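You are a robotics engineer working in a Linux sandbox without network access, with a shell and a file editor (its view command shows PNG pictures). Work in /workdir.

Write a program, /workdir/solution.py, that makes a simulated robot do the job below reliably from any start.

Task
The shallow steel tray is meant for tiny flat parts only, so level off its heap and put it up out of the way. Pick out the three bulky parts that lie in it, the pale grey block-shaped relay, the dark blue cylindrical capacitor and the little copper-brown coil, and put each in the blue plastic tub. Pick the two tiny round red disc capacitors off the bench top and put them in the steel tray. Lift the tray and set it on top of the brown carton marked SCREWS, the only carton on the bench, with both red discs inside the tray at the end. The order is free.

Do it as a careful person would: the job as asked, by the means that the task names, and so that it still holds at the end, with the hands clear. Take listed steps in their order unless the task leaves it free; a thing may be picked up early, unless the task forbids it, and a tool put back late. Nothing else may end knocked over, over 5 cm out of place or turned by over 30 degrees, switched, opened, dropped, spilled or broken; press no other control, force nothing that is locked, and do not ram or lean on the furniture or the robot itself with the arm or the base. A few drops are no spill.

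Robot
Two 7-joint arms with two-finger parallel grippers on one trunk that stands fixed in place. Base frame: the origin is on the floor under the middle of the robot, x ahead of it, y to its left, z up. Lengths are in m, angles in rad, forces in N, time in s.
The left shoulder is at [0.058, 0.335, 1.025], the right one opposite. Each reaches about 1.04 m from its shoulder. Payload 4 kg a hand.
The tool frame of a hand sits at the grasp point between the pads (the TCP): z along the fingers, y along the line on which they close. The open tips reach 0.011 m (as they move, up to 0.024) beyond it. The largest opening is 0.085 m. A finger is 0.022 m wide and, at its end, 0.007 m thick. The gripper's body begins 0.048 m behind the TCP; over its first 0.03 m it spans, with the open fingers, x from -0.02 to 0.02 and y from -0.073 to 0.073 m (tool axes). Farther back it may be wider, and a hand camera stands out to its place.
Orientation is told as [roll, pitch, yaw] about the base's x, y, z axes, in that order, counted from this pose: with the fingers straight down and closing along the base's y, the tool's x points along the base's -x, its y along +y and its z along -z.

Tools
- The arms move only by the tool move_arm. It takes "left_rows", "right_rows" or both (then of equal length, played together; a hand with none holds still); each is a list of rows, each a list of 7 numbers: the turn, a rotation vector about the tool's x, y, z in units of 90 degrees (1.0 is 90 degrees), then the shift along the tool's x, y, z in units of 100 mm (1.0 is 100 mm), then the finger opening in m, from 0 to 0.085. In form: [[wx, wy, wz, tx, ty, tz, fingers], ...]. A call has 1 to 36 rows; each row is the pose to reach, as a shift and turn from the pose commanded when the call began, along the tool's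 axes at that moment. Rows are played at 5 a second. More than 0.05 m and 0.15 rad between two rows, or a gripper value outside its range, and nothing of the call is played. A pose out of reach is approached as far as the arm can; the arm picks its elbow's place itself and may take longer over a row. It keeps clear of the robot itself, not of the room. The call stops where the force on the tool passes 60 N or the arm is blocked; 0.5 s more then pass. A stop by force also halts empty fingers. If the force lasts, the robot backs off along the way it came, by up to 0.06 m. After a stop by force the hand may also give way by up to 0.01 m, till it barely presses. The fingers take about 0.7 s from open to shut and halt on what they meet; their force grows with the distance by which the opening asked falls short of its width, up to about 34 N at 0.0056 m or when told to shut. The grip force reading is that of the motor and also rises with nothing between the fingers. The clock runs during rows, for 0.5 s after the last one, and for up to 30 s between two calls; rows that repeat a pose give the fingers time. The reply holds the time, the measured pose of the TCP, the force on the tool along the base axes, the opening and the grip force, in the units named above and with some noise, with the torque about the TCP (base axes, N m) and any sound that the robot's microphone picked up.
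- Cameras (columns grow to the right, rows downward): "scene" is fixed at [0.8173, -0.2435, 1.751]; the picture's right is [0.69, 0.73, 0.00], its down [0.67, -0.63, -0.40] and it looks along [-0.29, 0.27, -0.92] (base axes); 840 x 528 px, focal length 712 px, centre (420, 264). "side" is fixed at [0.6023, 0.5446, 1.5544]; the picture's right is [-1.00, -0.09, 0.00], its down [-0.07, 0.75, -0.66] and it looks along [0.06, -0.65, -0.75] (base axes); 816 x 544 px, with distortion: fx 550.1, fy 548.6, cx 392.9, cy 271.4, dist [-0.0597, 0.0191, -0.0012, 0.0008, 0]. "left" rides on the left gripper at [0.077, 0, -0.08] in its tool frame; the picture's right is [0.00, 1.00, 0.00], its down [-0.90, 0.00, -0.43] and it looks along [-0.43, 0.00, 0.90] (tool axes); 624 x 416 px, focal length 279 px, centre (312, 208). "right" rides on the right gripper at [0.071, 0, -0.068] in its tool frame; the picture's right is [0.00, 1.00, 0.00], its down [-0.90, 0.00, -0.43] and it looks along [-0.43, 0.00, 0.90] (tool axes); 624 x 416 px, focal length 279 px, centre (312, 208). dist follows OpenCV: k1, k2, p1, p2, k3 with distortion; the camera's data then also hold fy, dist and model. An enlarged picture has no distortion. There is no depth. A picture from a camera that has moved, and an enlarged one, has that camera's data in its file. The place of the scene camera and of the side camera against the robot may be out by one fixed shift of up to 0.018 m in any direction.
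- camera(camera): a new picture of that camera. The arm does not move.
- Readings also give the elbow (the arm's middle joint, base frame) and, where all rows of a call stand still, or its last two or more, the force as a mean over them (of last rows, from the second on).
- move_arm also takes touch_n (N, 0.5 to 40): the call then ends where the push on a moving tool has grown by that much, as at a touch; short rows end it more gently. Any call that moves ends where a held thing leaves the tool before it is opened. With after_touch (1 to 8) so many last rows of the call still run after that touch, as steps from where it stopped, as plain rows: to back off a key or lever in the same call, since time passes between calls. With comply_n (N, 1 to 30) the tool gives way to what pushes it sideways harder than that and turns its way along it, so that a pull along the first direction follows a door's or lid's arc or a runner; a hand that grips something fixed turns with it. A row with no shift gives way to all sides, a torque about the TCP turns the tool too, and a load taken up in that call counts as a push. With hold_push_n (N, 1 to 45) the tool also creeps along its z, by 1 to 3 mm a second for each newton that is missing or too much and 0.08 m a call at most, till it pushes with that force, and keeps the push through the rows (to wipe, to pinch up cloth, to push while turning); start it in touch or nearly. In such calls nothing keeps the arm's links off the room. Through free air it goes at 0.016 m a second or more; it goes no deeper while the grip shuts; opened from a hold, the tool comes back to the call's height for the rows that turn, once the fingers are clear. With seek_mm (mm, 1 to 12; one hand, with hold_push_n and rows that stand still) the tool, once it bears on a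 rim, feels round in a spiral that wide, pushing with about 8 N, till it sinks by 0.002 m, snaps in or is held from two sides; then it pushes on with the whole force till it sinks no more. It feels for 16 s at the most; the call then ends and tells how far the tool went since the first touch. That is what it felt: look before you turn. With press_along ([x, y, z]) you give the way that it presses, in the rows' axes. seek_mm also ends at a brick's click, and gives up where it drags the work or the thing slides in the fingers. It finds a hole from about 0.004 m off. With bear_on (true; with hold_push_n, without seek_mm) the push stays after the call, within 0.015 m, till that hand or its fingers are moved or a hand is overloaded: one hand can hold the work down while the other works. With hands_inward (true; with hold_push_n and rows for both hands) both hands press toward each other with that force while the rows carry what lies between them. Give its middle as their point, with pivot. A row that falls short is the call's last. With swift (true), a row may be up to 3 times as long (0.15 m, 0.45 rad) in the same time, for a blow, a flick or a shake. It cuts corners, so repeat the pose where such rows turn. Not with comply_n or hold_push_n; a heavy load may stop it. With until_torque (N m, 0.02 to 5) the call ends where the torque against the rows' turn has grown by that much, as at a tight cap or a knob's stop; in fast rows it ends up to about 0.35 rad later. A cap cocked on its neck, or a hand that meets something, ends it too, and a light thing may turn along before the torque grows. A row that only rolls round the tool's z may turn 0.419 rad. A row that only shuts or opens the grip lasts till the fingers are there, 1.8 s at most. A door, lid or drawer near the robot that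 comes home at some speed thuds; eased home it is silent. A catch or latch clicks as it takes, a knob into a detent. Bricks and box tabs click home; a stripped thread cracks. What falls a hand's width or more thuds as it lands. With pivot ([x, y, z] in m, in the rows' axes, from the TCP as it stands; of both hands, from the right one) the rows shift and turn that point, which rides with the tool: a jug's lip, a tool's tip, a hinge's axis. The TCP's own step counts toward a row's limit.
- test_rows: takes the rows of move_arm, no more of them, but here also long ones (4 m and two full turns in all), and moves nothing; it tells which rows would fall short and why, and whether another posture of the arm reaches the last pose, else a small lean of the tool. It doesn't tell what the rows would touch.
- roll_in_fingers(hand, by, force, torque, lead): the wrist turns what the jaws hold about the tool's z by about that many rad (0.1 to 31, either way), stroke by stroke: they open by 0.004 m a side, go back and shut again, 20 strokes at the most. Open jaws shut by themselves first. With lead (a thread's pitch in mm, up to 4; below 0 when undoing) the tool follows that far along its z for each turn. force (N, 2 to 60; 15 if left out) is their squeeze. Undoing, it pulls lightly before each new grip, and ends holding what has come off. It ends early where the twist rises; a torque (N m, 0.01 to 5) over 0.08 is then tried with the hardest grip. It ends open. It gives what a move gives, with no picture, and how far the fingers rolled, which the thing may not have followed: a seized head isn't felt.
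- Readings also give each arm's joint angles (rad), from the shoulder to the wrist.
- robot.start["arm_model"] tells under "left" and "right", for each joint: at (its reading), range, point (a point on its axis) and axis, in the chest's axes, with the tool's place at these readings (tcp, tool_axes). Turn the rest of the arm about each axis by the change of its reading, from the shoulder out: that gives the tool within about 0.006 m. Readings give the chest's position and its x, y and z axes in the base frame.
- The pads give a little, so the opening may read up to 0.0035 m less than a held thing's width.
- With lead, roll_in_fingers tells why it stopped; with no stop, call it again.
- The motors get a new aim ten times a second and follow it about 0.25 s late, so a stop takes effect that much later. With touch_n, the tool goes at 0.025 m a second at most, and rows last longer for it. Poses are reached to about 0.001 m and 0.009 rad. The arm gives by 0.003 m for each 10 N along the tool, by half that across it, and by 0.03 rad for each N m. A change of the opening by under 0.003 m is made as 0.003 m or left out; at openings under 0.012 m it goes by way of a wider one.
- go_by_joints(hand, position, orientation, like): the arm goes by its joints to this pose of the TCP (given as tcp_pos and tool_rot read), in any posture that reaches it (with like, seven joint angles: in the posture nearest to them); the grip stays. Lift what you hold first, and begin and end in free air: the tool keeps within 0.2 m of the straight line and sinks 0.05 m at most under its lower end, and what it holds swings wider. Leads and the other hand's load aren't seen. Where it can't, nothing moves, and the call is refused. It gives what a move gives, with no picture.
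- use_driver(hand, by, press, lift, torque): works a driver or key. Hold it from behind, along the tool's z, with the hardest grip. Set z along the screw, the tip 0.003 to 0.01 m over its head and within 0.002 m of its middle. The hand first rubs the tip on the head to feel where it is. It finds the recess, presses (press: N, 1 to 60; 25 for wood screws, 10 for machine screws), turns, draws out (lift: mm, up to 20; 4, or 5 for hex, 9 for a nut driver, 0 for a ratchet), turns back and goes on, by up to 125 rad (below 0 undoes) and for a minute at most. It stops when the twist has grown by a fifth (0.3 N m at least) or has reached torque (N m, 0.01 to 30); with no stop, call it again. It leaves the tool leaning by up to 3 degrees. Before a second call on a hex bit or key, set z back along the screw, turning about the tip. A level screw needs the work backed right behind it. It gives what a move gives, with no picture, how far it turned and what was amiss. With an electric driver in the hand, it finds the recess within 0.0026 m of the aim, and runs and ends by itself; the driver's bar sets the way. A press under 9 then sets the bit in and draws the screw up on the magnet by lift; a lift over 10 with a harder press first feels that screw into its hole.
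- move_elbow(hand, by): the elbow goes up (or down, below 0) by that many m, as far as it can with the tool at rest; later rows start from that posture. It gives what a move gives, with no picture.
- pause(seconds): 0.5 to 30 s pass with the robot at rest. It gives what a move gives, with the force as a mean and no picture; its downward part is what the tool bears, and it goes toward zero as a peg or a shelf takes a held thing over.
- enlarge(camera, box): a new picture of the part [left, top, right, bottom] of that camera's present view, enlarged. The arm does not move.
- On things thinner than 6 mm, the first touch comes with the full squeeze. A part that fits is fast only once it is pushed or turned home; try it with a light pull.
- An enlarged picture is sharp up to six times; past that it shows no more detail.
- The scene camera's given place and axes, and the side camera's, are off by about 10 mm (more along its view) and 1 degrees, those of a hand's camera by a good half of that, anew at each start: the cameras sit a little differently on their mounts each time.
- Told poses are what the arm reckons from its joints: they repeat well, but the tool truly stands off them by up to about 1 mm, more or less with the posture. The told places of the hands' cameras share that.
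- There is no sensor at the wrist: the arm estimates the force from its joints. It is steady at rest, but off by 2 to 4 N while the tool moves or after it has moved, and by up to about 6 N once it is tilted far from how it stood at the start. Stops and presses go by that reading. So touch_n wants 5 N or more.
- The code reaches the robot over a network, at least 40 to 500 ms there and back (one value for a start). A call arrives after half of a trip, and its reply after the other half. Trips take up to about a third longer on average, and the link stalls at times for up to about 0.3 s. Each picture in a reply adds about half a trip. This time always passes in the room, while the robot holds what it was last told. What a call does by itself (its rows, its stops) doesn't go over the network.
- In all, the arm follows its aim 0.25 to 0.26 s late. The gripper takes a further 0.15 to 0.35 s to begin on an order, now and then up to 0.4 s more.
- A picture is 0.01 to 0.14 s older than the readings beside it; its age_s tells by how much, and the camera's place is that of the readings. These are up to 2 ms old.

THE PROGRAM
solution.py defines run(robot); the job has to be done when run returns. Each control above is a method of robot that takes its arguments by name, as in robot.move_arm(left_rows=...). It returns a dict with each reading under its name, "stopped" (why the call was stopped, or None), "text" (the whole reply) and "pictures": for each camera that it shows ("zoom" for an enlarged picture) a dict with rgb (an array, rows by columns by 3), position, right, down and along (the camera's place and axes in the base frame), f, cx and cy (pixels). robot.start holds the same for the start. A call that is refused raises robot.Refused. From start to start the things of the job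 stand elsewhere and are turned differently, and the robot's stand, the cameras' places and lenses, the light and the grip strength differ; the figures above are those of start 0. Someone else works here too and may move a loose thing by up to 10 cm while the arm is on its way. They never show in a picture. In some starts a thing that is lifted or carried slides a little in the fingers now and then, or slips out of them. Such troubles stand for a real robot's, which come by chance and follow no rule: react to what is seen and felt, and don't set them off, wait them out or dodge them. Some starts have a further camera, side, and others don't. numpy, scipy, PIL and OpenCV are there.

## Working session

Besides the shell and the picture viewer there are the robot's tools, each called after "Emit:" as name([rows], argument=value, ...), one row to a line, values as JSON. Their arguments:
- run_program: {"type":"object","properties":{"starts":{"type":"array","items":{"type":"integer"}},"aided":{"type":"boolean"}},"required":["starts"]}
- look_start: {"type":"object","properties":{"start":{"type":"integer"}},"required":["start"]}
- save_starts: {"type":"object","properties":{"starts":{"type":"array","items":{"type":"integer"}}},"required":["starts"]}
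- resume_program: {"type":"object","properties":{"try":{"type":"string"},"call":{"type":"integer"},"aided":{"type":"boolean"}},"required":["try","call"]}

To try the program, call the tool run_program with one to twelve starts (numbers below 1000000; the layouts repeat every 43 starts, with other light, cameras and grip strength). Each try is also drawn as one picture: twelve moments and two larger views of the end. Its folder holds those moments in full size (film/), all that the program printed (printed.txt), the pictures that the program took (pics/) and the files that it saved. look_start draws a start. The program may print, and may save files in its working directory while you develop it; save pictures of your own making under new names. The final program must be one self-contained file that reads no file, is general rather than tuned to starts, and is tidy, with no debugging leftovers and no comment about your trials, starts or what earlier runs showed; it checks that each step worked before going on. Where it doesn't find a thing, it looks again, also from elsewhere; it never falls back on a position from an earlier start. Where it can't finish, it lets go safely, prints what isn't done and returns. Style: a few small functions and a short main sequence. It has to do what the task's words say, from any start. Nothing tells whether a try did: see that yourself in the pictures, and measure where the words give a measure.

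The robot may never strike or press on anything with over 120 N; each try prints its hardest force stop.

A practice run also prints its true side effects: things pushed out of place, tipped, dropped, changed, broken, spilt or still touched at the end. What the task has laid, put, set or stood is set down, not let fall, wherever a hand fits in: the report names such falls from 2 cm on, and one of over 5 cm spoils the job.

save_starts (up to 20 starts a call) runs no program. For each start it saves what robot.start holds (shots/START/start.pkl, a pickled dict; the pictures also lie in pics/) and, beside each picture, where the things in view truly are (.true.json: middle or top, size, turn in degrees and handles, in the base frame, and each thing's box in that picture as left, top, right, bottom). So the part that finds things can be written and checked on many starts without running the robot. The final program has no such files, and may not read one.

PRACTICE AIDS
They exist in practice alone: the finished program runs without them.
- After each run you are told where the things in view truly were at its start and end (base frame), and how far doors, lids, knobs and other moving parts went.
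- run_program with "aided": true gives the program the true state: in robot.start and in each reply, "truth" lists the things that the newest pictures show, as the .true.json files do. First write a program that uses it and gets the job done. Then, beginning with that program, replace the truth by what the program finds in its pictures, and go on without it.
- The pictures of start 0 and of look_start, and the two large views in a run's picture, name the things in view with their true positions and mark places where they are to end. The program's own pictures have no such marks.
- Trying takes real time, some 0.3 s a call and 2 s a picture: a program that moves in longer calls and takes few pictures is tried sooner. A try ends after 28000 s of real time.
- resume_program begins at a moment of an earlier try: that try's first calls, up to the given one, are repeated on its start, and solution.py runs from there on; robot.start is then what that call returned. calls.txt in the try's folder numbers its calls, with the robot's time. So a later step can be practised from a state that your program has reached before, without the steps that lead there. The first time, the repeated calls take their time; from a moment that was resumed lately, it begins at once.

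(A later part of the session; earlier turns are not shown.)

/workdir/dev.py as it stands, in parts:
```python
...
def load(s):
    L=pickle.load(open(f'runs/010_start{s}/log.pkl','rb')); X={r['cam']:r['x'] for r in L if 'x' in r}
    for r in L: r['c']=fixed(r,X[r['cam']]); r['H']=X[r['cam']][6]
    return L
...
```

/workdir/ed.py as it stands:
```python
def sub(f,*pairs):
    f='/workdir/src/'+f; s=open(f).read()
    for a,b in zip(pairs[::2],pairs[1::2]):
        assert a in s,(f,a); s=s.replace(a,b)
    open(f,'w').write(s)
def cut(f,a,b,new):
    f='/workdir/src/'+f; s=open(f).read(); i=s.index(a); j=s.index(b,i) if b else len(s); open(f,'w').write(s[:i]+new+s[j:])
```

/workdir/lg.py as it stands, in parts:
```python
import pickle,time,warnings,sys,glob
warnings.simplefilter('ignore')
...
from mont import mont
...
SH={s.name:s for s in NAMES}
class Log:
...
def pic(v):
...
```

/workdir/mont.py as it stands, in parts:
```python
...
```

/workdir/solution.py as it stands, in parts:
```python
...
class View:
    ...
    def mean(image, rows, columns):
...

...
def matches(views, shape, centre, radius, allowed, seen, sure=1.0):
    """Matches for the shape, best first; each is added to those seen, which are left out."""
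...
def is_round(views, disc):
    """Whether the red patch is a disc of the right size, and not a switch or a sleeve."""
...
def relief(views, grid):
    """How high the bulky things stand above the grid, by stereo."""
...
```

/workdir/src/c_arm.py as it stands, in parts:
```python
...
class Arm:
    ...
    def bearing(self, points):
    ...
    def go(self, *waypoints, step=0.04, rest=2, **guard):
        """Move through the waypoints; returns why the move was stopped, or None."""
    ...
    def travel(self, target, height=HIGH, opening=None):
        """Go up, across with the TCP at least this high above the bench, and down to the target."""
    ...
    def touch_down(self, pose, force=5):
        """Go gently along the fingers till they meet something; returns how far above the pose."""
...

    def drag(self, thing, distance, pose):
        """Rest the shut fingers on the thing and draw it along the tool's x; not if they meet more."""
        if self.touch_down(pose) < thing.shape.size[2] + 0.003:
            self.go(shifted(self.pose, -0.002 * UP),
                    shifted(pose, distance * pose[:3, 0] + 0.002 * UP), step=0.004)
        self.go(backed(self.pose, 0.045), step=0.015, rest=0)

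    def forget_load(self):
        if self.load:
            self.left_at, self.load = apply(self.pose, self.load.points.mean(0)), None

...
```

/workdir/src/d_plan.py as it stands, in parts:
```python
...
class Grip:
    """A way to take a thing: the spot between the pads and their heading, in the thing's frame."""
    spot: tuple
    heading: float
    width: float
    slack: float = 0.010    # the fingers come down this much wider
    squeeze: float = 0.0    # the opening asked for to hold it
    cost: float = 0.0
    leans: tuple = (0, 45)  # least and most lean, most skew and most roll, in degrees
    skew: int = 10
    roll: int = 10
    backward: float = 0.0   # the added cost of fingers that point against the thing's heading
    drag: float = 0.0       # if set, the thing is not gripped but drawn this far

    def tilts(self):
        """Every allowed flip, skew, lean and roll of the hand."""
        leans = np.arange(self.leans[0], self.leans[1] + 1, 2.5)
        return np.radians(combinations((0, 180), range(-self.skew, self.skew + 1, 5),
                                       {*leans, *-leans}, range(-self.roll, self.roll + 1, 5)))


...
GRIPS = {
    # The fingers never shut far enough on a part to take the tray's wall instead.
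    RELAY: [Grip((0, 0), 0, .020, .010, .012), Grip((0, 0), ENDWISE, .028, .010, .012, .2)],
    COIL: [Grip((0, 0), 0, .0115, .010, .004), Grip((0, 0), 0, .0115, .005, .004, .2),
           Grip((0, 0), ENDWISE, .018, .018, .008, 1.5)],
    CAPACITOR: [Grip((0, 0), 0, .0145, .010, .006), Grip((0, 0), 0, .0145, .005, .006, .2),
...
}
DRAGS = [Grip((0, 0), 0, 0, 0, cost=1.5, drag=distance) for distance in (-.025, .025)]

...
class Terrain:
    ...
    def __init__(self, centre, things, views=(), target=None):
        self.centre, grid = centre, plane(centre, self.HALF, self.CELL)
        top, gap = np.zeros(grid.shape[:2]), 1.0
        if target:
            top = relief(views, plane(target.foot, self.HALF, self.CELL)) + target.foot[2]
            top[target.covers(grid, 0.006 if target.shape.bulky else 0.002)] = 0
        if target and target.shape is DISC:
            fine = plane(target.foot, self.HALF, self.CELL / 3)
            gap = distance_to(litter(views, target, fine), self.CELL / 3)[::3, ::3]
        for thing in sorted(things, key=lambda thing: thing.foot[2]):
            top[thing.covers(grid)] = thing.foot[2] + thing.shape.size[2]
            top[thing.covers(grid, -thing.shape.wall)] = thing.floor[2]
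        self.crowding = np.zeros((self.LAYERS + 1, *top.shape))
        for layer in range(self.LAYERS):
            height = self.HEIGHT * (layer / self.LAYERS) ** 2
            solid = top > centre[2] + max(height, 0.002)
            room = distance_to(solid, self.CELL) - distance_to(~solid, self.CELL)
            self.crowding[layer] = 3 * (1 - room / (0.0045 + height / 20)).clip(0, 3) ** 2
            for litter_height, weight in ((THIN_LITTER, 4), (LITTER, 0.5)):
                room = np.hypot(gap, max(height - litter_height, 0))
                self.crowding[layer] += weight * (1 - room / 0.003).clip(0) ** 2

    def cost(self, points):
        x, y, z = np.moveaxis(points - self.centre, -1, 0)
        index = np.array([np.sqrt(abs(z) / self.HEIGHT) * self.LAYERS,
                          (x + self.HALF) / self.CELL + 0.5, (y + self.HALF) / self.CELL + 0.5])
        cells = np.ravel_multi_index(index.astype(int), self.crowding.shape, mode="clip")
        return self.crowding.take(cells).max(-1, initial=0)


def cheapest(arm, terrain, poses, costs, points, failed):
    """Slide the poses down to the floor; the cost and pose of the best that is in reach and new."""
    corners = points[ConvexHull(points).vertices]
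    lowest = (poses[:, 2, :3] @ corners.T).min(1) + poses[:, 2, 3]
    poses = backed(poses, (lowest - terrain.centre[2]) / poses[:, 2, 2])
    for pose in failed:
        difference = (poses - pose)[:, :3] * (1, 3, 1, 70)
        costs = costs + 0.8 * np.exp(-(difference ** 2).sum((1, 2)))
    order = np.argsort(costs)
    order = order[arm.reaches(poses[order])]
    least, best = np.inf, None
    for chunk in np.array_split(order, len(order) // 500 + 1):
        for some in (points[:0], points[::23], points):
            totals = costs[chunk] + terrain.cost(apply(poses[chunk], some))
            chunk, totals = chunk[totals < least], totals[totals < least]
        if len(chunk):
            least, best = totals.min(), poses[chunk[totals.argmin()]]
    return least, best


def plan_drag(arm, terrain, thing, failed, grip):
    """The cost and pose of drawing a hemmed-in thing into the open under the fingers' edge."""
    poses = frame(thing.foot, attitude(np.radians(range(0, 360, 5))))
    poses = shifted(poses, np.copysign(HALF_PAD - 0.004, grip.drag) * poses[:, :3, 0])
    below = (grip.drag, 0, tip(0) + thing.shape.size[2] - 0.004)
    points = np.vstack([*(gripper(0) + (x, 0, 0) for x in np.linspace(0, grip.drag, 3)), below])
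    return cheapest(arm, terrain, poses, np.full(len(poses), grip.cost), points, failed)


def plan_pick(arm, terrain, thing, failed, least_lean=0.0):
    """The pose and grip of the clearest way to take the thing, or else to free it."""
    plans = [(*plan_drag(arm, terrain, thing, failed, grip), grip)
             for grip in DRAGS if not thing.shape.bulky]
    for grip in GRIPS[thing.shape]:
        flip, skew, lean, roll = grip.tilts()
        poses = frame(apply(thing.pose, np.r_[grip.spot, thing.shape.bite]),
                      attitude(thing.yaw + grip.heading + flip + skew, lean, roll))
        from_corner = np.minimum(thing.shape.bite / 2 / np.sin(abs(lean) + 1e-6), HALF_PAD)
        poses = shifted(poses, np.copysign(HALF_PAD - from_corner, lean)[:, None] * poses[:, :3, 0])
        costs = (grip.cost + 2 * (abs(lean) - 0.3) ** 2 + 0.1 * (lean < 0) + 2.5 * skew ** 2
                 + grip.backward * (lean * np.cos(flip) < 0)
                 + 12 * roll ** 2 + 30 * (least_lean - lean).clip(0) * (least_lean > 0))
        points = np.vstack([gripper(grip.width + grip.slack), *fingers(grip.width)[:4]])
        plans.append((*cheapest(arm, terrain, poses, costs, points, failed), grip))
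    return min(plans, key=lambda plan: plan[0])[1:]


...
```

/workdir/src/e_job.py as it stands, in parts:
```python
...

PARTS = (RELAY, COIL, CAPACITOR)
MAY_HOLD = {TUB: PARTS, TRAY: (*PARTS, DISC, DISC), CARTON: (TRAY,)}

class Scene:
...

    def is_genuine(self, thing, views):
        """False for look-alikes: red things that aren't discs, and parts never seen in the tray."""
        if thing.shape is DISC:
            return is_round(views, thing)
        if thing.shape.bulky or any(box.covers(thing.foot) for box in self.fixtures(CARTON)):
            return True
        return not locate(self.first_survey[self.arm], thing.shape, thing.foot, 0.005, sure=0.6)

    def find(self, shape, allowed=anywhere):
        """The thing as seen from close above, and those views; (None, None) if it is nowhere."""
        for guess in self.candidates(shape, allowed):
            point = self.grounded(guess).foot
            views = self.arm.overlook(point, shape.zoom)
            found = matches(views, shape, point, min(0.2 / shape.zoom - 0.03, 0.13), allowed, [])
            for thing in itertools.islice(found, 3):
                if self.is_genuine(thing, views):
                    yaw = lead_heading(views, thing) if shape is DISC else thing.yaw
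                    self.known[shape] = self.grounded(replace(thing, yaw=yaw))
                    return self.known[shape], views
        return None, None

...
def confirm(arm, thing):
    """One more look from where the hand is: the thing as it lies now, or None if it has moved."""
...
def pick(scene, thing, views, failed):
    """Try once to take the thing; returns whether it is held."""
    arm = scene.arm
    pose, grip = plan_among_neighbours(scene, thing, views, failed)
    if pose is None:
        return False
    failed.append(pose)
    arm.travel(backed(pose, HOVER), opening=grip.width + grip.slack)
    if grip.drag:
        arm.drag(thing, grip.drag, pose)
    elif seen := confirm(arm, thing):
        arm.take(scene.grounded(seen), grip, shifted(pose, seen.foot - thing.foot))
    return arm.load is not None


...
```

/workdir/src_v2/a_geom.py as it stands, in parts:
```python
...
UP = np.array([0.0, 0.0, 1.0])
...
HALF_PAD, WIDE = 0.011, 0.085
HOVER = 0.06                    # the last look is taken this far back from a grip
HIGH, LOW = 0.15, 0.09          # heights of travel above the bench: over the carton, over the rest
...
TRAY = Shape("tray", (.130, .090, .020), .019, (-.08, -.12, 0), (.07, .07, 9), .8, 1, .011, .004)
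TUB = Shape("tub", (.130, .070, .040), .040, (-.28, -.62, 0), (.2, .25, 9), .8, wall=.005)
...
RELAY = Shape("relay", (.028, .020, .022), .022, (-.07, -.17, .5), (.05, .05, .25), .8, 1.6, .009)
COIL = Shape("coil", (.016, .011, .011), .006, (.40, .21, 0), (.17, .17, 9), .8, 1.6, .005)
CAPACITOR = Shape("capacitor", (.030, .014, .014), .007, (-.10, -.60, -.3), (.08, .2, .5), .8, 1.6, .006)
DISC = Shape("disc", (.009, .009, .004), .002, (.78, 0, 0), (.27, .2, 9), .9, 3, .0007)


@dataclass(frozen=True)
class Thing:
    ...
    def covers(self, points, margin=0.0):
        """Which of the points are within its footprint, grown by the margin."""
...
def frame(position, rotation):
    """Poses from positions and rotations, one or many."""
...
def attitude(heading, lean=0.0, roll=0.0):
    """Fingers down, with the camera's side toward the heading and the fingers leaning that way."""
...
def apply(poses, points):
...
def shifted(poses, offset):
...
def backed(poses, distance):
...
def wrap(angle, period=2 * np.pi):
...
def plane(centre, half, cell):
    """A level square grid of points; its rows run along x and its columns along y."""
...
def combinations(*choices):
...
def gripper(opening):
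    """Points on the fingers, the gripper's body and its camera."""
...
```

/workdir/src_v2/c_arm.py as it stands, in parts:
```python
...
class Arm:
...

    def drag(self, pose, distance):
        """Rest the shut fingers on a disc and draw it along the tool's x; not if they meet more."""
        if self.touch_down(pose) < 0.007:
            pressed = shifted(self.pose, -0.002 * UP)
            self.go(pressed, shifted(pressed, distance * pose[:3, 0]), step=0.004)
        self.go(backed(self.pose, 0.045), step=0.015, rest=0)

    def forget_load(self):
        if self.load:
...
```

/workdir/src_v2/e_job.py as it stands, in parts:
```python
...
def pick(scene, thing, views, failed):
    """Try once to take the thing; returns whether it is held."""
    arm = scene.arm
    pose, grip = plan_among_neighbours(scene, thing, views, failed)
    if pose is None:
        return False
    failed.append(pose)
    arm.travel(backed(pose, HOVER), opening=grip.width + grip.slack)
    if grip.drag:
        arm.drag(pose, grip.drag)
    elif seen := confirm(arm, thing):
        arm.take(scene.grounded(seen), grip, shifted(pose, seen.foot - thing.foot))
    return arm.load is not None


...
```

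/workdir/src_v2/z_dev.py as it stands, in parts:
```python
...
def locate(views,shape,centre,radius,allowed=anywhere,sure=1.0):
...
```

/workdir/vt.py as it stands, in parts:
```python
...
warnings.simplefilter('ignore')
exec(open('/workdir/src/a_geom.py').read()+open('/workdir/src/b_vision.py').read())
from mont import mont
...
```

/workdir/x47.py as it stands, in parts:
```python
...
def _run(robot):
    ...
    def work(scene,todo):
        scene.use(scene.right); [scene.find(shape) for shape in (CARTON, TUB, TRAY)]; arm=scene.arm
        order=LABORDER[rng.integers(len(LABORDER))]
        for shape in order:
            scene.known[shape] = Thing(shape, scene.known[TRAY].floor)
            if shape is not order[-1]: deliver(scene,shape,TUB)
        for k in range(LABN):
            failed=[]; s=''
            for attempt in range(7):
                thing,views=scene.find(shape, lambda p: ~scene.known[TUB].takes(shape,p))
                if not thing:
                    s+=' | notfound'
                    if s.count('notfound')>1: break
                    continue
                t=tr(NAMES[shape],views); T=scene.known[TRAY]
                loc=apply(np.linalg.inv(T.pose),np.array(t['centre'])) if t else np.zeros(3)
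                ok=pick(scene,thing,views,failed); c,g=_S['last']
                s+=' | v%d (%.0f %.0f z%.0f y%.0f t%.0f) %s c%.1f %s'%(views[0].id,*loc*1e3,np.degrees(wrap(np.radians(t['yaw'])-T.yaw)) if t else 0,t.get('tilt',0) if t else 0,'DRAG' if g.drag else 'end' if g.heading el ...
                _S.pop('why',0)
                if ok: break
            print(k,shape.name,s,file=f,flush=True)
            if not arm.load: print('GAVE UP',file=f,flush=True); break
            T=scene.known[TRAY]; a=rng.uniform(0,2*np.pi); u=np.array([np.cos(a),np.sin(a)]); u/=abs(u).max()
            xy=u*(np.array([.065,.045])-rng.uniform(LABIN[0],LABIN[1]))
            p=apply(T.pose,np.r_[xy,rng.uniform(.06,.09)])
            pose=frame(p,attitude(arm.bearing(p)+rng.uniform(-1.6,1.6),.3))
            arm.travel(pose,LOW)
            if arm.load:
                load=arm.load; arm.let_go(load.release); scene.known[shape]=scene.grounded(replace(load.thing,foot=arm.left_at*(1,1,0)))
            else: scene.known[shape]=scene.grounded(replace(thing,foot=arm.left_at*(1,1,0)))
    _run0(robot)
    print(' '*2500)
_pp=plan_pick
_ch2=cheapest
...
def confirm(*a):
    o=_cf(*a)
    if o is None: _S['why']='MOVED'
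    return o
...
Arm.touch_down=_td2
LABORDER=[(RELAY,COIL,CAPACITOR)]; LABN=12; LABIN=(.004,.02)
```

View /tmp/m.png

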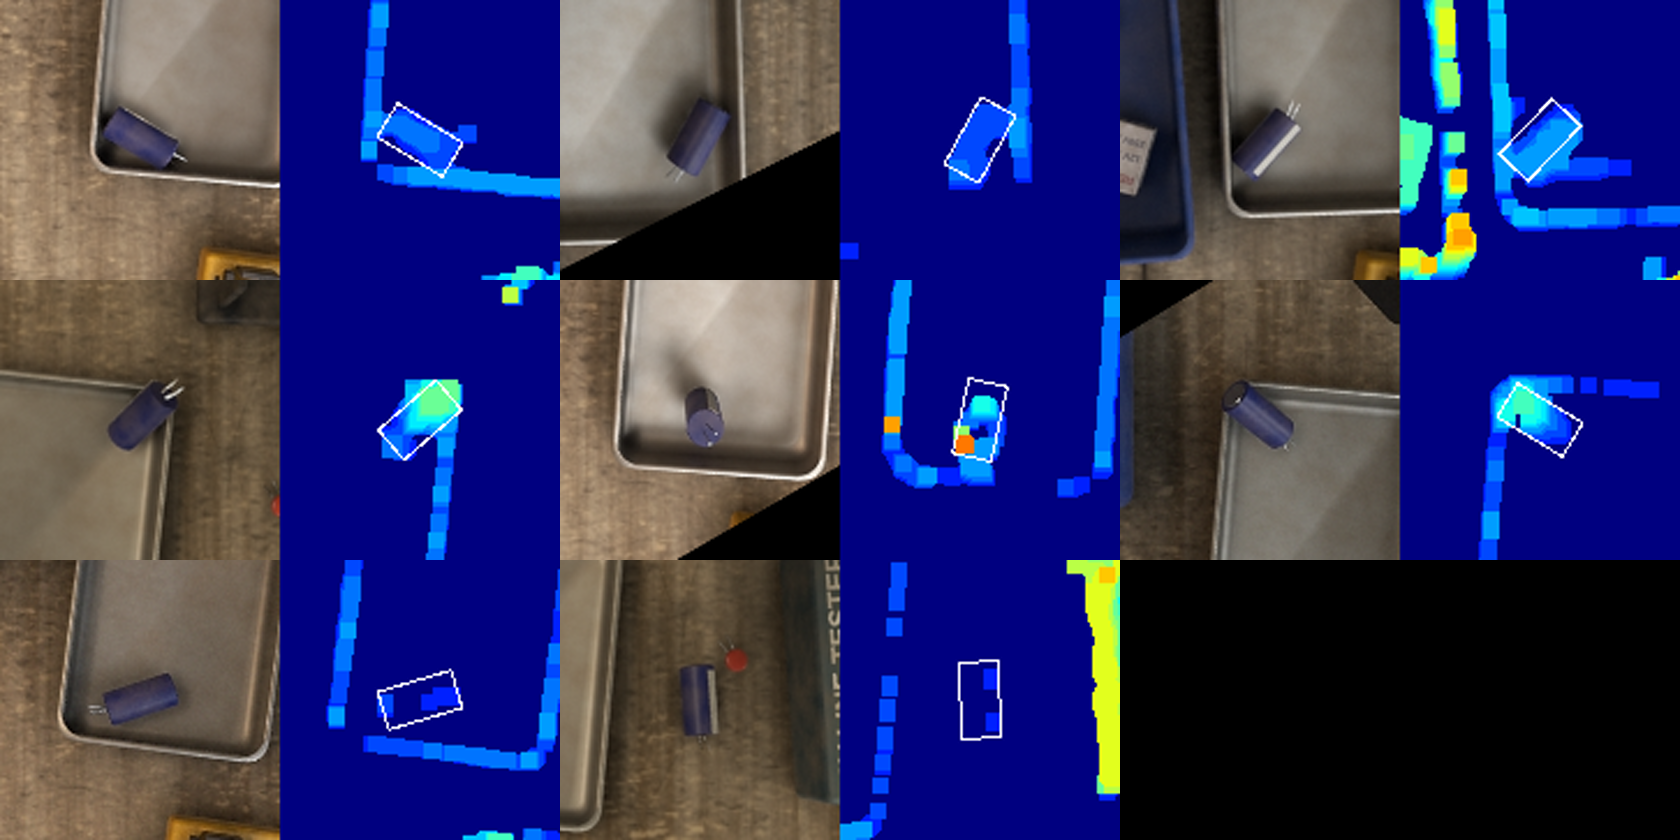

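```bash
cd /workdir && python3 - <<'EOF'
from lg import *
import re
sh=np.array([.058,-.335,1.025])
for p in ((.73,-.025),(.655,-.035),(.64,.012)):
    print(p, np.linalg.norm(np.array([*p,.764+.01+.024+.3095])-sh))
for r,i in (('049_start5',37),('049_start3',60),('049_start3',90),('049_start12',41)):
    L=Log(r); print(r,i,[(x[1],np.round(x[5][:2],3),round(float(x[7]),2)) for x in L.d['locate'] if x[0][0]==i][:6])
S={}
for f in glob.glob('runs/0[234]*/dev.txt'):
    if int(f[5:8])<25: continue
    for l in open(f):
        m=re.match(r' +v\d+\+3 r0\.(08|10) (no|  ) (relay|coil|capacitor) ([\d.-]+) @\(\S+ \S+ (\S+) .*err\((\S+) (\S+)',l)
        if m and abs(float(m[5])-.764)<.0006:
            e=np.hypot(float(m[6]),float(m[7])); S.setdefault((m[3],m[1],e<8),[]).append(float(m[4]))
for k in sorted(S): print(k,len(S[k]),np.percentile(S[k],[0,5,50,95,99,100]))
EOF
```

```text
(0.73, -0.025) 0.7446410208953036
(0.655, -0.035) 0.673212633571296
(0.64, 0.012) 0.6825974289432974
049_start5 37 [('capacitor', array([ 0.729, -0.037]), 1.26), ('tray', array([ 0.681, -0.009]), 1.26), ('relay', array([ 0.729, -0.037]), 0.45), ('coil', array([ 0.731, -0.051]), 0.58), ('capacitor', array([ 0.729, -0.037]), 1.26), ('disc', array([ 0.735, -0.052]), 0.71)]
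049_start3 60 [('capacitor', array([ 0.702, -0.003]), 1.04), ('tray', array([ 0.678, -0.033]), 1.2), ('relay', array([ 0.625, -0.064]), 0.43), ('coil', array([ 0.739, -0.066]), 0.54), ('capacitor', array([ 0.703, -0.003]), 1.04), ('disc', array([ 0.738, -0.069]), 0.52)]
049_start3 90 [('capacitor', array([ 0.727, -0.053]), 0.91), ('tray', array([ 0.693, -0.026]), 1.27), ('relay', array([ 0.726, -0.059]), 0.44), ('coil', array([ 0.752, -0.058]), 0.57), ('capacitor', array([ 0.727, -0.054]), 0.91), ('disc', array([ 0.754, -0.062]), 0.59)]
049_start12 41 [('capacitor', array([ 0.726, -0.023]), 1.16), ('tray', array([ 0.684, -0.006]), 1.06), ('relay', array([ 0.729, -0.021]), 0.36), ('coil', array([ 0.734, -0.052]), 0.51), ('capacitor', array([ 0.726, -0.023]), 1.17), ('disc', array([ 0.737, -0.051]), 0.61)]
('capacitor', '08', np.False_) 98 [0.4  0.42 0.46 0.53 0.54 0.55]
('capacitor', '08', np.True_) 127 [0.82  0.999 1.26  1.33  1.35  1.36 ]
('capacitor', '10', np.True_) 60 [0.68  0.7   1.24  1.331 1.354 1.36 ]
('coil', '08', np.False_) 140 [0.43 0.47 0.51 0.57 0.58 0.58]
('coil', '08', np.True_) 85 [0.96  0.992 1.15  1.22  1.23  1.23 ]
('coil', '10', np.True_) 32 [1.08  1.1   1.185 1.23  1.23  1.23 ]
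('relay', '08', np.False_) 160 [0.23  0.24  0.37  0.47  0.502 0.53 ]
('relay', '08', np.True_) 65 [0.91  0.982 1.24  1.34  1.404 1.41 ]
('relay', '10', np.True_) 29 [0.95  1.148 1.27  1.396 1.407 1.41 ]
```

```bash
cd /workdir && python3 - <<'EOF'
from ed import sub,cut
sub('d_plan.py','''    drag: float = 0.0       # if set, the thing is not gripped but drawn this far
''','''    drag: float = 0.0       # if set, the thing is not gripped but drawn this far
    height: float = 0.0     # if set, the fingers aim this far above the floor
''')
sub('d_plan.py','''DRAGS = [Grip(''','''for part in PARTS:      # one that is propped on the tray's rim is taken from above the rim
    GRIPS[part] += [replace(GRIPS[part][0], spot=(side * part.size[0] / 5, 0), cost=1, height=.021)
                    for side in (-1, 1)]
DRAGS = [Grip(''')
sub('e_job.py','''PARTS = (RELAY, COIL, CAPACITOR)
''','')
sub('a_geom.py','''.9, 3, .0007)
''','''.9, 3, .0007)
PARTS = (RELAY, COIL, CAPACITOR)
''')
sub('d_plan.py','''            top = relief(views, plane(target.foot, self.HALF, self.CELL)) + target.foot[2]
''','''            self.relief = relief(views, plane(target.foot, self.HALF, self.CELL))
            top = self.relief + target.foot[2]
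''')
sub('d_plan.py','''    def cost(self, points):
''','''    def height_near(self, point):
        """How high above the target's foot the pictures show something at the point."""
        grid = plane(self.centre, self.HALF, self.CELL)
        return self.relief[np.linalg.norm((grid - point)[..., :2], axis=-1) < 0.006].max()

    def cost(self, points):
''')
sub('d_plan.py','''def cheapest(arm, terrain, poses, costs, points, failed):
    """Slide the poses down to the floor; the cost and pose of the best that is in reach and new."""''',
'''def cheapest(arm, terrain, poses, costs, points, failed, height=0.0):
    """Slide the poses down to that height; the cost and pose of the best that is in reach and new."""''',
'(lowest - terrain.centre[2]) /','(lowest - terrain.centre[2] - height) /')
cut('d_plan.py','    poses = frame(thing.foot, attitude(np.radians(range(0, 360, 5))))','\n\ndef plan_pick','''    heading, lean = np.radians(combinations(range(0, 360, 5), (-10, 0, 10)))
    height = thing.shape.size[2] - 0.004
    poses = frame(thing.foot + height * UP, attitude(heading, lean))
    poses = shifted(poses, np.copysign(HALF_PAD - 0.004, grip.drag) * poses[:, :3, 0])
    points = np.vstack([gripper(0) + (x, 0, 0) for x in np.linspace(0, grip.drag, 3)])
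    return cheapest(arm, terrain, poses, grip.cost + 10 * lean ** 2, points, failed, height)
''')
sub('d_plan.py','''        flip, skew, lean, roll = grip.tilts()
        poses = frame(apply(thing.pose, np.r_[grip.spot, thing.shape.bite]),
                      attitude(thing.yaw + grip.heading + flip + skew, lean, roll))
''','''        aim = apply(thing.pose, np.r_[grip.spot, thing.shape.bite + grip.height])
        if grip.height > terrain.height_near(aim):
            continue
        flip, skew, lean, roll = grip.tilts()
        poses = frame(aim, attitude(thing.yaw + grip.heading + flip + skew, lean, roll))
''','''        plans.append((*cheapest(arm, terrain, poses, costs, points, failed), grip))''',
'''        plans.append((*cheapest(arm, terrain, poses, costs, points, failed, grip.height), grip))''')
cut('c_arm.py','    def drag(','    def forget_load','''    def drag(self, pose, distance):
        """Rest the shut fingers on a thing and draw it along the tool's x; not if they meet more."""
        if self.touch_down(pose) < 0.007:
            pressed = shifted(self.pose, -0.002 * UP)
            self.go(pressed, shifted(pressed, distance * pose[:3, 0] * (1, 1, 0)), step=0.004)
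        self.go(backed(self.pose, 0.045), step=0.015, rest=0)

''')
sub('e_job.py','arm.drag(thing, grip.drag, pose)','arm.drag(pose, grip.drag)')
cut('e_job.py','    def is_genuine','    def find','''    def is_genuine(self, thing, views):
        """False for look-alikes: red things that aren't discs, and parts never seen in the tray."""
        if thing.shape in PARTS and self.known[TRAY].covers(thing.foot):
            return True     # even a poor match, as of a part that stands on end
        if thing.score < thing.shape.least_score:
            return False
        if thing.shape is DISC:
            return is_round(views, thing)
        if thing.shape.bulky or self.known[TUB].covers(thing.foot):
            return True
        return not locate(self.first_survey[self.arm], thing.shape, thing.foot, 0.005, sure=0.6)

''')
sub('e_job.py','''            found = matches(views, shape, point, min(0.2 / shape.zoom - 0.03, 0.13), allowed, [])
            for thing in itertools.islice(found, 3):''','''            radius = min(0.2 / shape.zoom - 0.03, 0.13)
            for thing in itertools.islice(matches(views, shape, point, radius, allowed, [], 0.8), 3):''')
sub('e_job.py','''    elif seen := confirm(arm, thing):
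''','''    elif seen := confirm(arm, thing) or (trusted and thing):
''','''    failed.append(pose)
    arm.travel(backed(pose, HOVER), opening''','''    trusted = failed and thing.shape in PARTS   # a tilted part looks moved from every new side
    failed.append(pose)
    arm.travel(backed(pose, HOVER), opening''')
EOF
python3 - <<'EOF'
s=open('/workdir/x47.py').read()
s=s.replace("""            p=apply(T.pose,np.r_[xy,rng.uniform(.06,.09)])
            pose=frame(p,attitude(arm.bearing(p)+rng.uniform(-1.6,1.6),.3))
            arm.travel(pose,LOW)
""","""            p=apply(T.pose,np.r_[xy,rng.uniform(.06,.09)])
            pose=frame(p,attitude(arm.bearing(p)+rng.uniform(-1.6,1.6),.3))
            if rng.uniform()<LABPROP:
                v=np.array([(1,0),(0,1),(1,1)][rng.integers(3)])*rng.choice([-1,1],2); xy=np.where(v!=0,v*(np.array([.063,.043])-rng.uniform(.15,.3)*shape.size[0]),rng.uniform(-.02,.02,2))
                p=apply(T.pose,np.r_[xy,.034+shape.size[2]/2]); h=T.yaw+np.arctan2(v[1],v[0])+rng.uniform(-.3,.3); h=arm.bearing(p)+wrap(h-arm.bearing(p),np.pi)
                _,l,r=Rotation.from_matrix(arm.load.taken[:3,:3]*(1,-1,-1)).as_euler('ZYX')
                pose=frame(p,attitude(h,.25)); pose=shifted(pose,-pose[:3,:3]@arm.load.points.mean(0))
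            arm.travel(pose,LOW)
""").replace("'DRAG' if g.drag else","'DRAG' if g.drag else 'HIGH' if g.height else").replace("LABORDER=[(RELAY,COIL,CAPACITOR)]; LABN=12;","LABORDER=[(RELAY,COIL,CAPACITOR)]; LABPROP=.8; LABN=14;")
s=s.replace("if o is None: _S['why']='MOVED'","if o is None: _S['why']='MOVED'; _S['mv']=1").replace("'OK %.1f'%(arm.width*1e3) if ok else _S.pop('why','x'))","'m'*_S.pop('mv',0)+('OK %.1f'%(arm.width*1e3) if ok else _S.pop('why','x')))")
open('/workdir/x47.py','w').write(s)
EOF
cat src/[a-e]_*.py src/z_dev.py x47.py > solution.py; python3 -m py_compile solution.py
```

```text
(no output)
```

Emit:
run_program(starts=[3,5,8,12], aided=true)

```text
start 3: the program ran to its end; ended at 1068 s after 538 calls; force stops 0; side effects: none; picture: runs/050_start3/film.png
truly, at the start (base frame, m): relay middle [0.72, -0.01, 0.775], turned 180.0 degrees; blue parts tub middle [0.708, -0.122, 0.78], turned -176.0 degrees; capacitor middle [0.642, -0.006, 0.771], turned -90.0 degrees; choke coil middle [0.684, -0.012, 0.77], turned 180.0 degrees; disc capacitor middle [0.67, 0.409, 0.763], turned -139.0 degrees; parts tray middle [0.68, -0.01, 0.77], turned 175.0 degrees; disc capacitor middle [0.714, 0.32, 0.762], turned -70.0 degrees; spares box middle [0.701, -0.262, 0.805], turned -87.0 degrees; far socket switch middle [0.523, 0.345, 0.798], turned to -10.0 degrees (shut -10.0, open 10.0); black plug adapter middle [0.514, 0.401, 0.812], turned -120.0 degrees; middle socket switch middle [0.546, 0.383, 0.798], turned to -10.0 degrees (shut -10.0, open 10.0); heat sink middle [0.574, 0.284, 0.775], turned -130.0 degrees; orange iron plug middle [0.54, 0.434, 0.808], turned -120.0 degrees; extension board middle [0.529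, 0.392, 0.778], turned -120.0 degrees; near socket switch middle [0.567, 0.419, 0.798], turned to -10.0 degrees (shut -10.0, open 10.0); soldering iron middle [0.571, 0.349, 0.773], turned -123.0 degrees
truly, at the end (base frame, m): relay middle [0.73, -0.112, 0.775], turned -105.0 degrees; blue parts tub middle [0.708, -0.122, 0.78], turned -176.0 degrees; capacitor middle [0.746, 0.027, 0.778], turned 174.0 degrees; choke coil middle [0.68, -0.117, 0.77], turned -94.0 degrees; disc capacitor middle [0.67, 0.409, 0.763], turned -139.0 degrees; parts tray middle [0.697, 0.0, 0.77], turned 175.0 degrees; disc capacitor middle [0.714, 0.32, 0.762], turned -70.0 degrees; spares box middle [0.701, -0.262, 0.805], turned -87.0 degrees; black plug adapter middle [0.514, 0.401, 0.812], turned -120.0 degrees; orange iron plug middle [0.54, 0.434, 0.808], turned -120.0 degrees; near socket switch middle [0.567, 0.419, 0.798], turned to -10.0 degrees (shut -10.0, open 10.0); middle socket switch middle [0.546, 0.383, 0.798], turned to -10.0 degrees (shut -10.0, open 10.0); far socket switch middle [0.523, 0.345, 0.798], turned to -10.0 degrees (shut -10.0, open 10.0); extension board middle [0.529, 0.392, 0.778], turned -120.0 degrees; soldering iron middle [0.571, 0.349, 0.773], turned -123.0 degrees; silver capacitor middle [0.629, 0.388, 0.767], turned -150.0 degrees
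truly, parts that move: far socket switch turns from -10 (shut) to 10 (open) degrees: -10 at the start, -10 to -10 on the way, -10 at the end; middle socket switch turns from -10 (shut) to 10 (open) degrees: -10 at the start, -10 to -10 on the way, -10 at the end; near socket switch turns from -10 (shut) to 10 (open) degrees: -10 at the start, -10 to -10 on the way, -10 at the end; sprung battery contact slides from 0 (shut) to 4 (open) mm: -0 at the start, -0 to -0 on the way, -0 at the end; black test button slides from 0 (shut) to 1 (open) mm: -0 at the start, -0 to -0 on the way, -0 at the end; tester switch turns from -10 (shut) to 10 (open) degrees: -10 at the start, -10 to -10 on the way, -10 at the end

start 5: the program ran to its end; ended at 795 s after 453 calls; force stops 0; side effects: none; picture: runs/050_start5/film.png
truly, at the start (base frame, m): relay middle [0.72, -0.01, 0.775], turned -180.0 degrees; blue parts tub middle [0.575, -0.207, 0.78], turned 18.0 degrees; capacitor middle [0.642, -0.006, 0.771], turned -90.0 degrees; choke coil middle [0.684, -0.012, 0.77], turned -180.0 degrees; parts tray middle [0.68, -0.01, 0.77], turned 175.0 degrees; disc capacitor middle [0.801, 0.384, 0.762], turned -93.0 degrees; spares box middle [0.821, -0.225, 0.805], turned 129.0 degrees; far socket switch middle [0.523, 0.345, 0.798], turned to -10.0 degrees (shut -10.0, open 10.0); black plug adapter middle [0.514, 0.401, 0.812], turned -120.0 degrees; middle socket switch middle [0.545, 0.383, 0.798], turned to -10.0 degrees (shut -10.0, open 10.0); heat sink middle [0.574, 0.284, 0.775], turned -130.0 degrees; iron rest middle [0.565, 0.12, 0.782], turned -92.0 degrees; orange iron plug middle [0.54, 0.434, 0.808], turned -120.0 degrees;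 extension board middle [0.528, 0.393, 0.778], turned -120.0 degrees; near socket switch middle [0.566, 0.419, 0.798], turned to -10.0 degrees (shut -10.0, open 10.0); soldering iron middle [0.571, 0.35, 0.773], turned -123.0 degrees
truly, at the end (base frame, m): relay middle [0.599, -0.202, 0.775], turned 118.0 degrees; blue parts tub middle [0.577, -0.206, 0.78], turned 18.0 degrees; capacitor middle [0.721, 0.011, 0.771], turned -77.0 degrees; choke coil middle [0.548, -0.219, 0.77], turned -161.0 degrees; disc capacitor middle [0.75, 0.09, 0.762], turned 45.0 degrees; parts tray middle [0.685, 0.003, 0.77], turned 174.0 degrees; disc capacitor middle [0.801, 0.384, 0.762], turned -93.0 degrees; spares box middle [0.821, -0.225, 0.805], turned 129.0 degrees; black plug adapter middle [0.514, 0.401, 0.812], turned -120.0 degrees; orange iron plug middle [0.54, 0.434, 0.808], turned -120.0 degrees; near socket switch middle [0.566, 0.419, 0.798], turned to -10.0 degrees (shut -10.0, open 10.0); middle socket switch middle [0.545, 0.383, 0.798], turned to -10.0 degrees (shut -10.0, open 10.0); far socket switch middle [0.523, 0.345, 0.798], turned to -10.0 degrees (shut -10.0, open 10.0); extension board middle [0.528, 0.393, 0.778], turned -120.0 degrees; soldering iron middle [0.571, 0.35, 0.773], turned -123.0 degrees; silver capacitor middle [0.629, 0.389, 0.767], turned -150.0 degrees
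truly, parts that move: far socket switch turns from -10 (shut) to 10 (open) degrees: -10 at the start, -10 to -10 on the way, -10 at the end; middle socket switch turns from -10 (shut) to 10 (open) degrees: -10 at the start, -10 to -10 on the way, -10 at the end; near socket switch turns from -10 (shut) to 10 (open) degrees: -10 at the start, -10 to -10 on the way, -10 at the end; sprung battery contact slides from 0 (shut) to 4 (open) mm: -0 at the start, -0 to -0 on the way, -0 at the end; black test button slides from 0 (shut) to 1 (open) mm: -0 at the start, -0 to -0 on the way, -0 at the end; tester switch turns from -10 (shut) to 10 (open) degrees: -10 at the start, -10 to -10 on the way, -10 at the end; mains switch turns from -10 (shut) to 10 (open) degrees: 10 at the start, 10 to 10 on the way, 10 at the end

start 8: the program ran to its end; ended at 1102 s after 556 calls; force stops 0; side effects: none; picture: runs/050_start8/film.png
truly, at the start (base frame, m): relay middle [0.72, -0.06, 0.775], turned 180.0 degrees; blue parts tub middle [0.761, -0.257, 0.78], turned 62.0 degrees; capacitor middle [0.642, -0.056, 0.771], turned -90.0 degrees; choke coil middle [0.684, -0.062, 0.77], turned 180.0 degrees; disc capacitor middle [0.672, 0.041, 0.762], turned -149.0 degrees; parts tray middle [0.68, -0.06, 0.77], turned 175.0 degrees; disc capacitor middle [0.781, 0.333, 0.762], turned 100.0 degrees; spares box middle [0.58, -0.338, 0.805], turned -9.0 degrees; iron rest middle [0.565, 0.07, 0.782], turned -92.0 degrees; far socket switch middle [0.523, 0.295, 0.798], turned to -10.0 degrees (shut -10.0, open 10.0); heat sink middle [0.574, 0.234, 0.775], turned -130.0 degrees; black plug adapter middle [0.514, 0.351, 0.812], turned -120.0 degrees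; middle socket switch middle [0.545, 0.333, 0.798], turned to -10.0 degrees (shut -10.0, open 10.0); AV line tester middle [0.68, 0.1, 0.777], turned -176.0 degrees; tester switch middle [0.715, 0.112, 0.795], turned to -10.0 degrees (shut -10.0, open 10.0); orange iron plug middle [0.54, 0.384, 0.808], turned -120.0 degrees
truly, at the end (base frame, m): relay middle [0.78, -0.237, 0.775], turned 172.0 degrees; blue parts tub middle [0.762, -0.256, 0.78], turned 62.0 degrees; capacitor middle [0.666, -0.084, 0.771], turned 2.0 degrees; choke coil middle [0.745, -0.287, 0.77], turned -128.0 degrees; disc capacitor middle [0.672, 0.041, 0.762], turned -149.0 degrees; parts tray middle [0.691, -0.055, 0.77], turned 174.0 degrees; disc capacitor middle [0.781, 0.333, 0.762], turned 100.0 degrees; spares box middle [0.58, -0.338, 0.805], turned -9.0 degrees; orange iron plug middle [0.54, 0.384, 0.808], turned -120.0 degrees; black plug adapter middle [0.514, 0.351, 0.812], turned -120.0 degrees; near socket switch middle [0.567, 0.369, 0.798], turned to -10.0 degrees (shut -10.0, open 10.0); middle socket switch middle [0.545, 0.333, 0.798], turned to -10.0 degrees (shut -10.0, open 10.0); extension board middle [0.529, 0.342, 0.778], turned -120.0 degrees; far socket switch middle [0.523, 0.295, 0.798], turned to -10.0 degrees (shut -10.0, open 10.0); soldering iron middle [0.571, 0.299, 0.773], turned -123.0 degrees; insulated spade terminal middle [0.629, 0.361, 0.763], turned -110.0 degrees
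truly, parts that move: far socket switch turns from -10 (shut) to 10 (open) degrees: -10 at the start, -10 to -10 on the way, -10 at the end; middle socket switch turns from -10 (shut) to 10 (open) degrees: -10 at the start, -10 to -10 on the way, -10 at the end; tester switch turns from -10 (shut) to 10 (open) degrees: -10 at the start, -10 to -10 on the way, -10 at the end; near socket switch turns from -10 (shut) to 10 (open) degrees: -10 at the start, -10 to -10 on the way, -10 at the end; sprung battery contact slides from 0 (shut) to 4 (open) mm: -0 at the start, -0 to -0 on the way, -0 at the end; black test button slides from 0 (shut) to 1 (open) mm: -0 at the start, -0 to -0 on the way, -0 at the end; mains switch turns from -10 (shut) to 10 (open) degrees: 10 at the start, 10 to 10 on the way, 10 at the end

start 12: the program ran to its end; ended at 807 s after 465 calls; force stops 0; side effects: none; picture: runs/050_start12/film.png
truly, at the start (base frame, m): relay middle [0.72, -0.01, 0.775], turned 180.0 degrees; blue parts tub middle [0.797, -0.188, 0.78], turned 133.0 degrees; capacitor middle [0.642, -0.006, 0.771], turned -90.0 degrees; choke coil middle [0.684, -0.012, 0.77], turned 180.0 degrees; disc capacitor middle [0.671, 0.087, 0.762], turned -21.0 degrees; parts tray middle [0.68, -0.01, 0.77], turned 175.0 degrees; disc capacitor middle [0.802, 0.368, 0.762], turned -145.0 degrees; spares box middle [0.601, -0.189, 0.805], turned -173.0 degrees; far socket switch middle [0.523, 0.345, 0.798], turned to -10.0 degrees (shut -10.0, open 10.0); iron rest middle [0.565, 0.12, 0.782], turned -92.0 degrees; heat sink middle [0.574, 0.284, 0.775], turned -130.0 degrees; black plug adapter middle [0.514, 0.401, 0.812], turned -120.0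 degrees; middle socket switch middle [0.546, 0.383, 0.798], turned to -10.0 degrees (shut -10.0, open 10.0); AV line tester middle [0.68, 0.15, 0.777], turned -176.0 degrees; tester switch middle [0.715, 0.162, 0.795], turned to -10.0 degrees (shut -10.0, open 10.0); extension board middle [0.529, 0.392, 0.778], turned -120.0 degrees
truly, at the end (base frame, m): relay middle [0.783, -0.171, 0.775], turned -127.0 degrees; blue parts tub middle [0.798, -0.189, 0.78], turned 133.0 degrees; capacitor middle [0.706, -0.035, 0.771], turned 19.0 degrees; choke coil middle [0.827, -0.221, 0.77], turned 143.0 degrees; disc capacitor middle [0.671, 0.087, 0.762], turned -21.0 degrees; parts tray middle [0.693, -0.007, 0.77], turned 175.0 degrees; disc capacitor middle [0.802, 0.368, 0.762], turned -145.0 degrees; spares box middle [0.601, -0.189, 0.805], turned -173.0 degrees; black plug adapter middle [0.514, 0.401, 0.812], turned -120.0 degrees; orange iron plug middle [0.54, 0.434, 0.808], turned -120.0 degrees; near socket switch middle [0.567, 0.419, 0.798], turned to -10.0 degrees (shut -10.0, open 10.0); middle socket switch middle [0.546, 0.383, 0.798], turned to -10.0 degrees (shut -10.0, open 10.0); far socket switch middle [0.523, 0.345, 0.798], turned to -10.0 degrees (shut -10.0, open 10.0); extension board middle [0.529, 0.392, 0.778], turned -120.0 degrees; soldering iron middle [0.571, 0.349, 0.773], turned -123.0 degrees; silver capacitor middle [0.629, 0.388, 0.767], turned -150.0 degrees
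truly, parts that move: far socket switch turns from -10 (shut) to 10 (open) degrees: -10 at the start, -10 to -10 on the way, -10 at the end; middle socket switch turns from -10 (shut) to 10 (open) degrees: -10 at the start, -10 to -10 on the way, -10 at the end; tester switch turns from -10 (shut) to 10 (open) degrees: -10 at the start, -10 to -10 on the way, -10 at the end; near socket switch turns from -10 (shut) to 10 (open) degrees: -10 at the start, -10 to -10 on the way, -10 at the end; sprung battery contact slides from 0 (shut) to 4 (open) mm: -0 at the start, -0 to -0 on the way, -0 at the end; black test button slides from 0 (shut) to 1 (open) mm: -0 at the start, -0 to -0 on the way, -0 at the end; mains switch turns from -10 (shut) to 10 (open) degrees: 10 at the start, 10 to 10 on the way, 10 at the end
```

```bash
cd /workdir && for d in runs/050_*; do echo == $d; cat $d/lab.txt | sed 's/capacitor//; s/ t[0-9]*)/)/g'; grep -A8 Traceback $d/dev.txt; done
```

```text
== runs/050_start12
0   | v33 (37 -1 z10 y95) side c0.7 OK 14.7
1   | v37 (-28 -15 z10 y-142) side c0.4 OK 14.7
2   | v41 (-43 -20 z10 y-117) DRAG c1.8 T-6 | v44 (-1 12 z10 y-118) side c0.0 OK 14.7
3   | v48 (12 15 z10 y-6) side c0.3 OK 14.7
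4   | v52 (31 4 z10 y14) side c0.0 OK 14.7
5   | v56 (-45 1 z22 y146) HIGH c1.0 mOK 14.7
6   | v60 (-48 3 z10 y100) DRAG c1.8 T-3 | v63 (-44 7 z10 y99) DRAG c1.8 T4 | v66 (-45 -15 z10 y99) DRAG c1.8 T-3 | v69 (-38 -21 z10 y99) side c0.8 OK 14.7
7   | v73 (-39 22 z10 y128) DRAG c1.8 T4 | v76 (-34 8 z10 y128) side c0.4 OK 14.7
8   | v80 (-43 92 z6 y-70) side c0.6 OK 14.7
9   | v84 (-38 5 z10 y123) side c1.4 OK 14.7
10   | v88 (-45 33 z15 y161) HIGH c1.0 T-6 | v92 (-46 35 z15 y161) HIGH c1.2 OK 14.7
11   | v96 (-39 18 z10 y111) side c1.7 OK 14.4
12   | v100 (20 13 z10 y-11) side c0.1 OK 15.3
13   | v104 (33 14 z10 y-28) side c0.1 OK 14.7
== runs/050_start3
0   | v33 (37 -0 z11 y95) side c0.6 OK 14.5
1   | v37 (41 18 z11 y56) DRAG c1.5 T4 | v40 (38 1 z11 y56) DRAG c1.5 T4 | v43 (28 -5 z11 y57) side c0.3 OK 14.8
2   | v47 (32 -18 z11 y-82) side c0.1 OK 14.8
3   | v51 (10 8 z11 y15) side c0.0 OK 14.8
4   | v55 (-41 -1 z11 y-93) DRAG c1.8 T-2 | v58 (-34 8 z11 y-93) side c0.2 OK 14.8
5   | v62 (45 -20 z11 y-106) DRAG c1.5 T4 | v65 (48 3 z11 y-106) DRAG c1.5 T4 | v68 (47 12 z11 y-108) DRAG c1.5 T4 | v71 (38 -4 z11 y-108) side c0.7 OK 14.8
6   | v75 (-49 -26 z17 y-161) HIGH c1.0 OK 13.6
7   | v79 (-28 -24 z11 y-155) DRAG c1.8 T-3 | v82 (-21 -16 z11 y-156) side c0.7 OK 14.5
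8   | v86 (6 -6 z11 y108) side c0.0 OK 14.8
9   | v90 (41 6 z11 y37) DRAG c1.5 T4 | v93 (33 7 z11 y37) side c0.0 OK 14.8
10   | v97 (2 15 z11 y-92) side c0.0 OK 14.8
11   | v101 (27 1 z11 y55) side c0.0 OK 14.8
12   | v105 (25 -86 z7 y35) side c0.2 OK 14.5
13   | v109 (45 21 z11 y64) DRAG c1.5 T4 | v112 (43 4 z11 y64) DRAG c1.5 T4 | v115 (34 2 z11 y64) DRAG c1.5 T4 | v118 (28 9 z11 y64) side c0.1 OK 14.8
== runs/050_start5
0   | v33 (37 -0 z11 y95) side c0.7 OK 14.4
1   | v37 (-41 -23 z23 y-117) HIGH c1.0 OK 14.8
2   | v41 (-54 -32 z23 y174) HIGH c1.0 OK 14.8
3   | v45 (23 -5 z11 y-47) side c0.0 OK 14.8
4   | v49 (35 18 z11 y52) DRAG c1.5 T4 | v52 (35 4 z11 y51) side c0.7 mOK 14.8
5   | v56 (45 26 z16 y42) DRAG c1.5 T13 | v59 (46 27 z16 y42) DRAG c1.5 T13 | v62 (46 27 z16 y42) DRAG c1.5 T13 | v65 (45 27 z16 y42) HIGH c1.0 OK 14.8
6   | v69 (5 16 z11 y3) side c0.5 OK 14.8
7   | v73 (5 -17 z23 y69) side c0.1 mOK 14.8
8   | v77 (30 -1 z11 y1) side c0.0 OK 14.4
9   | v81 (-19 0 z11 y180) side c0.0 OK 14.8
10   | v85 (-0 -28 z17 y-71) HIGH c1.0 T-6 | v89 (4 -33 z16 y-64) side c1.0 OK 14.4
11   | v93 (9 13 z11 y-100) side c0.0 OK 14.8
12   | v97 (11 1 z23 y169) side c0.0 mOK 14.4
13   | v104 (-15 15 z23 y168) side c0.4 mOK 14.8
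== runs/050_start8
0   | v33 (37 -1 z11 y95) side c0.7 OK 14.9
1   | v37 (20 20 z11 y105) side c0.1 OK 14.4
2   | v41 (-4 -9 z11 y-127) side c0.0 T-0 | v45 (-2 -7 z11 y-134) side c0.5 OK 14.9
3   | v49 (2 -81 z7 y141) DRAG c1.8 T4 | v52 (-15 -73 z7 y141) side c0.6 OK 14.9
4   | v56 (-11 -7 z11 y96) side c0.0 OK 14.9
5   | v60 (33 -25 z16 y-57) HIGH c1.0 T-6 | v64 (33 -29 z16 y-71) side c0.7 OK 14.9
6   | v68 (-33 1 z11 y85) side c0.1 OK 14.9
7   | v72 (12 30 z11 y-162) HIGH c1.0 T-5 | v76 (13 31 z11 y-162) DRAG c1.5 T4 | v79 (7 18 z11 y-163) side c1.2 OK 14.9
8   | v83 (-38 26 z11 y154) DRAG c1.5 T4 | v86 (-34 16 z11 y154) side c0.7 OK 14.4
9   | v90 (-8 26 z11 y-134) DRAG c1.5 T4 | v93 (0 21 z11 y-134) side c0.2 OK 14.9
10   | v97 (13 -5 z11 y13) side c0.0 OK 14.9
11   | v101 (-36 7 z11 y122) side c0.4 T-0 | v105 (-38 3 z11 y127) side c0.9 mOK 14.4
12   | v109 (25 30 z11 y-16) DRAG c1.5 T4 | v112 (28 23 z11 y-15) DRAG c1.5 T4 | v115 (19 15 z11 y-16) side c0.3 OK 14.9
13   | v119 (49 29 z17 y43) HIGH c1.0 T-5 | v123 (50 31 z16 y43) HIGH c1.3 OK 14.4
```

```bash
cd /workdir; sed -i 's/^LABORDER=.*/LABORDER=[(RELAY,),(RELAY,COIL)]; LABPROP=.3; LABN=14; LABIN=(.004,.035)/' x47.py && sed -i 's/order=LABORDER\[rng.integers(len(LABORDER))\]/order=LABORDER[int(scene.known[TUB].foot[0]>.73)]/' x47.py && cat src/[a-e]_*.py src/z_dev.py x47.py > solution.py; python3 -m py_compile solution.py
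```

```text
(no output)
```

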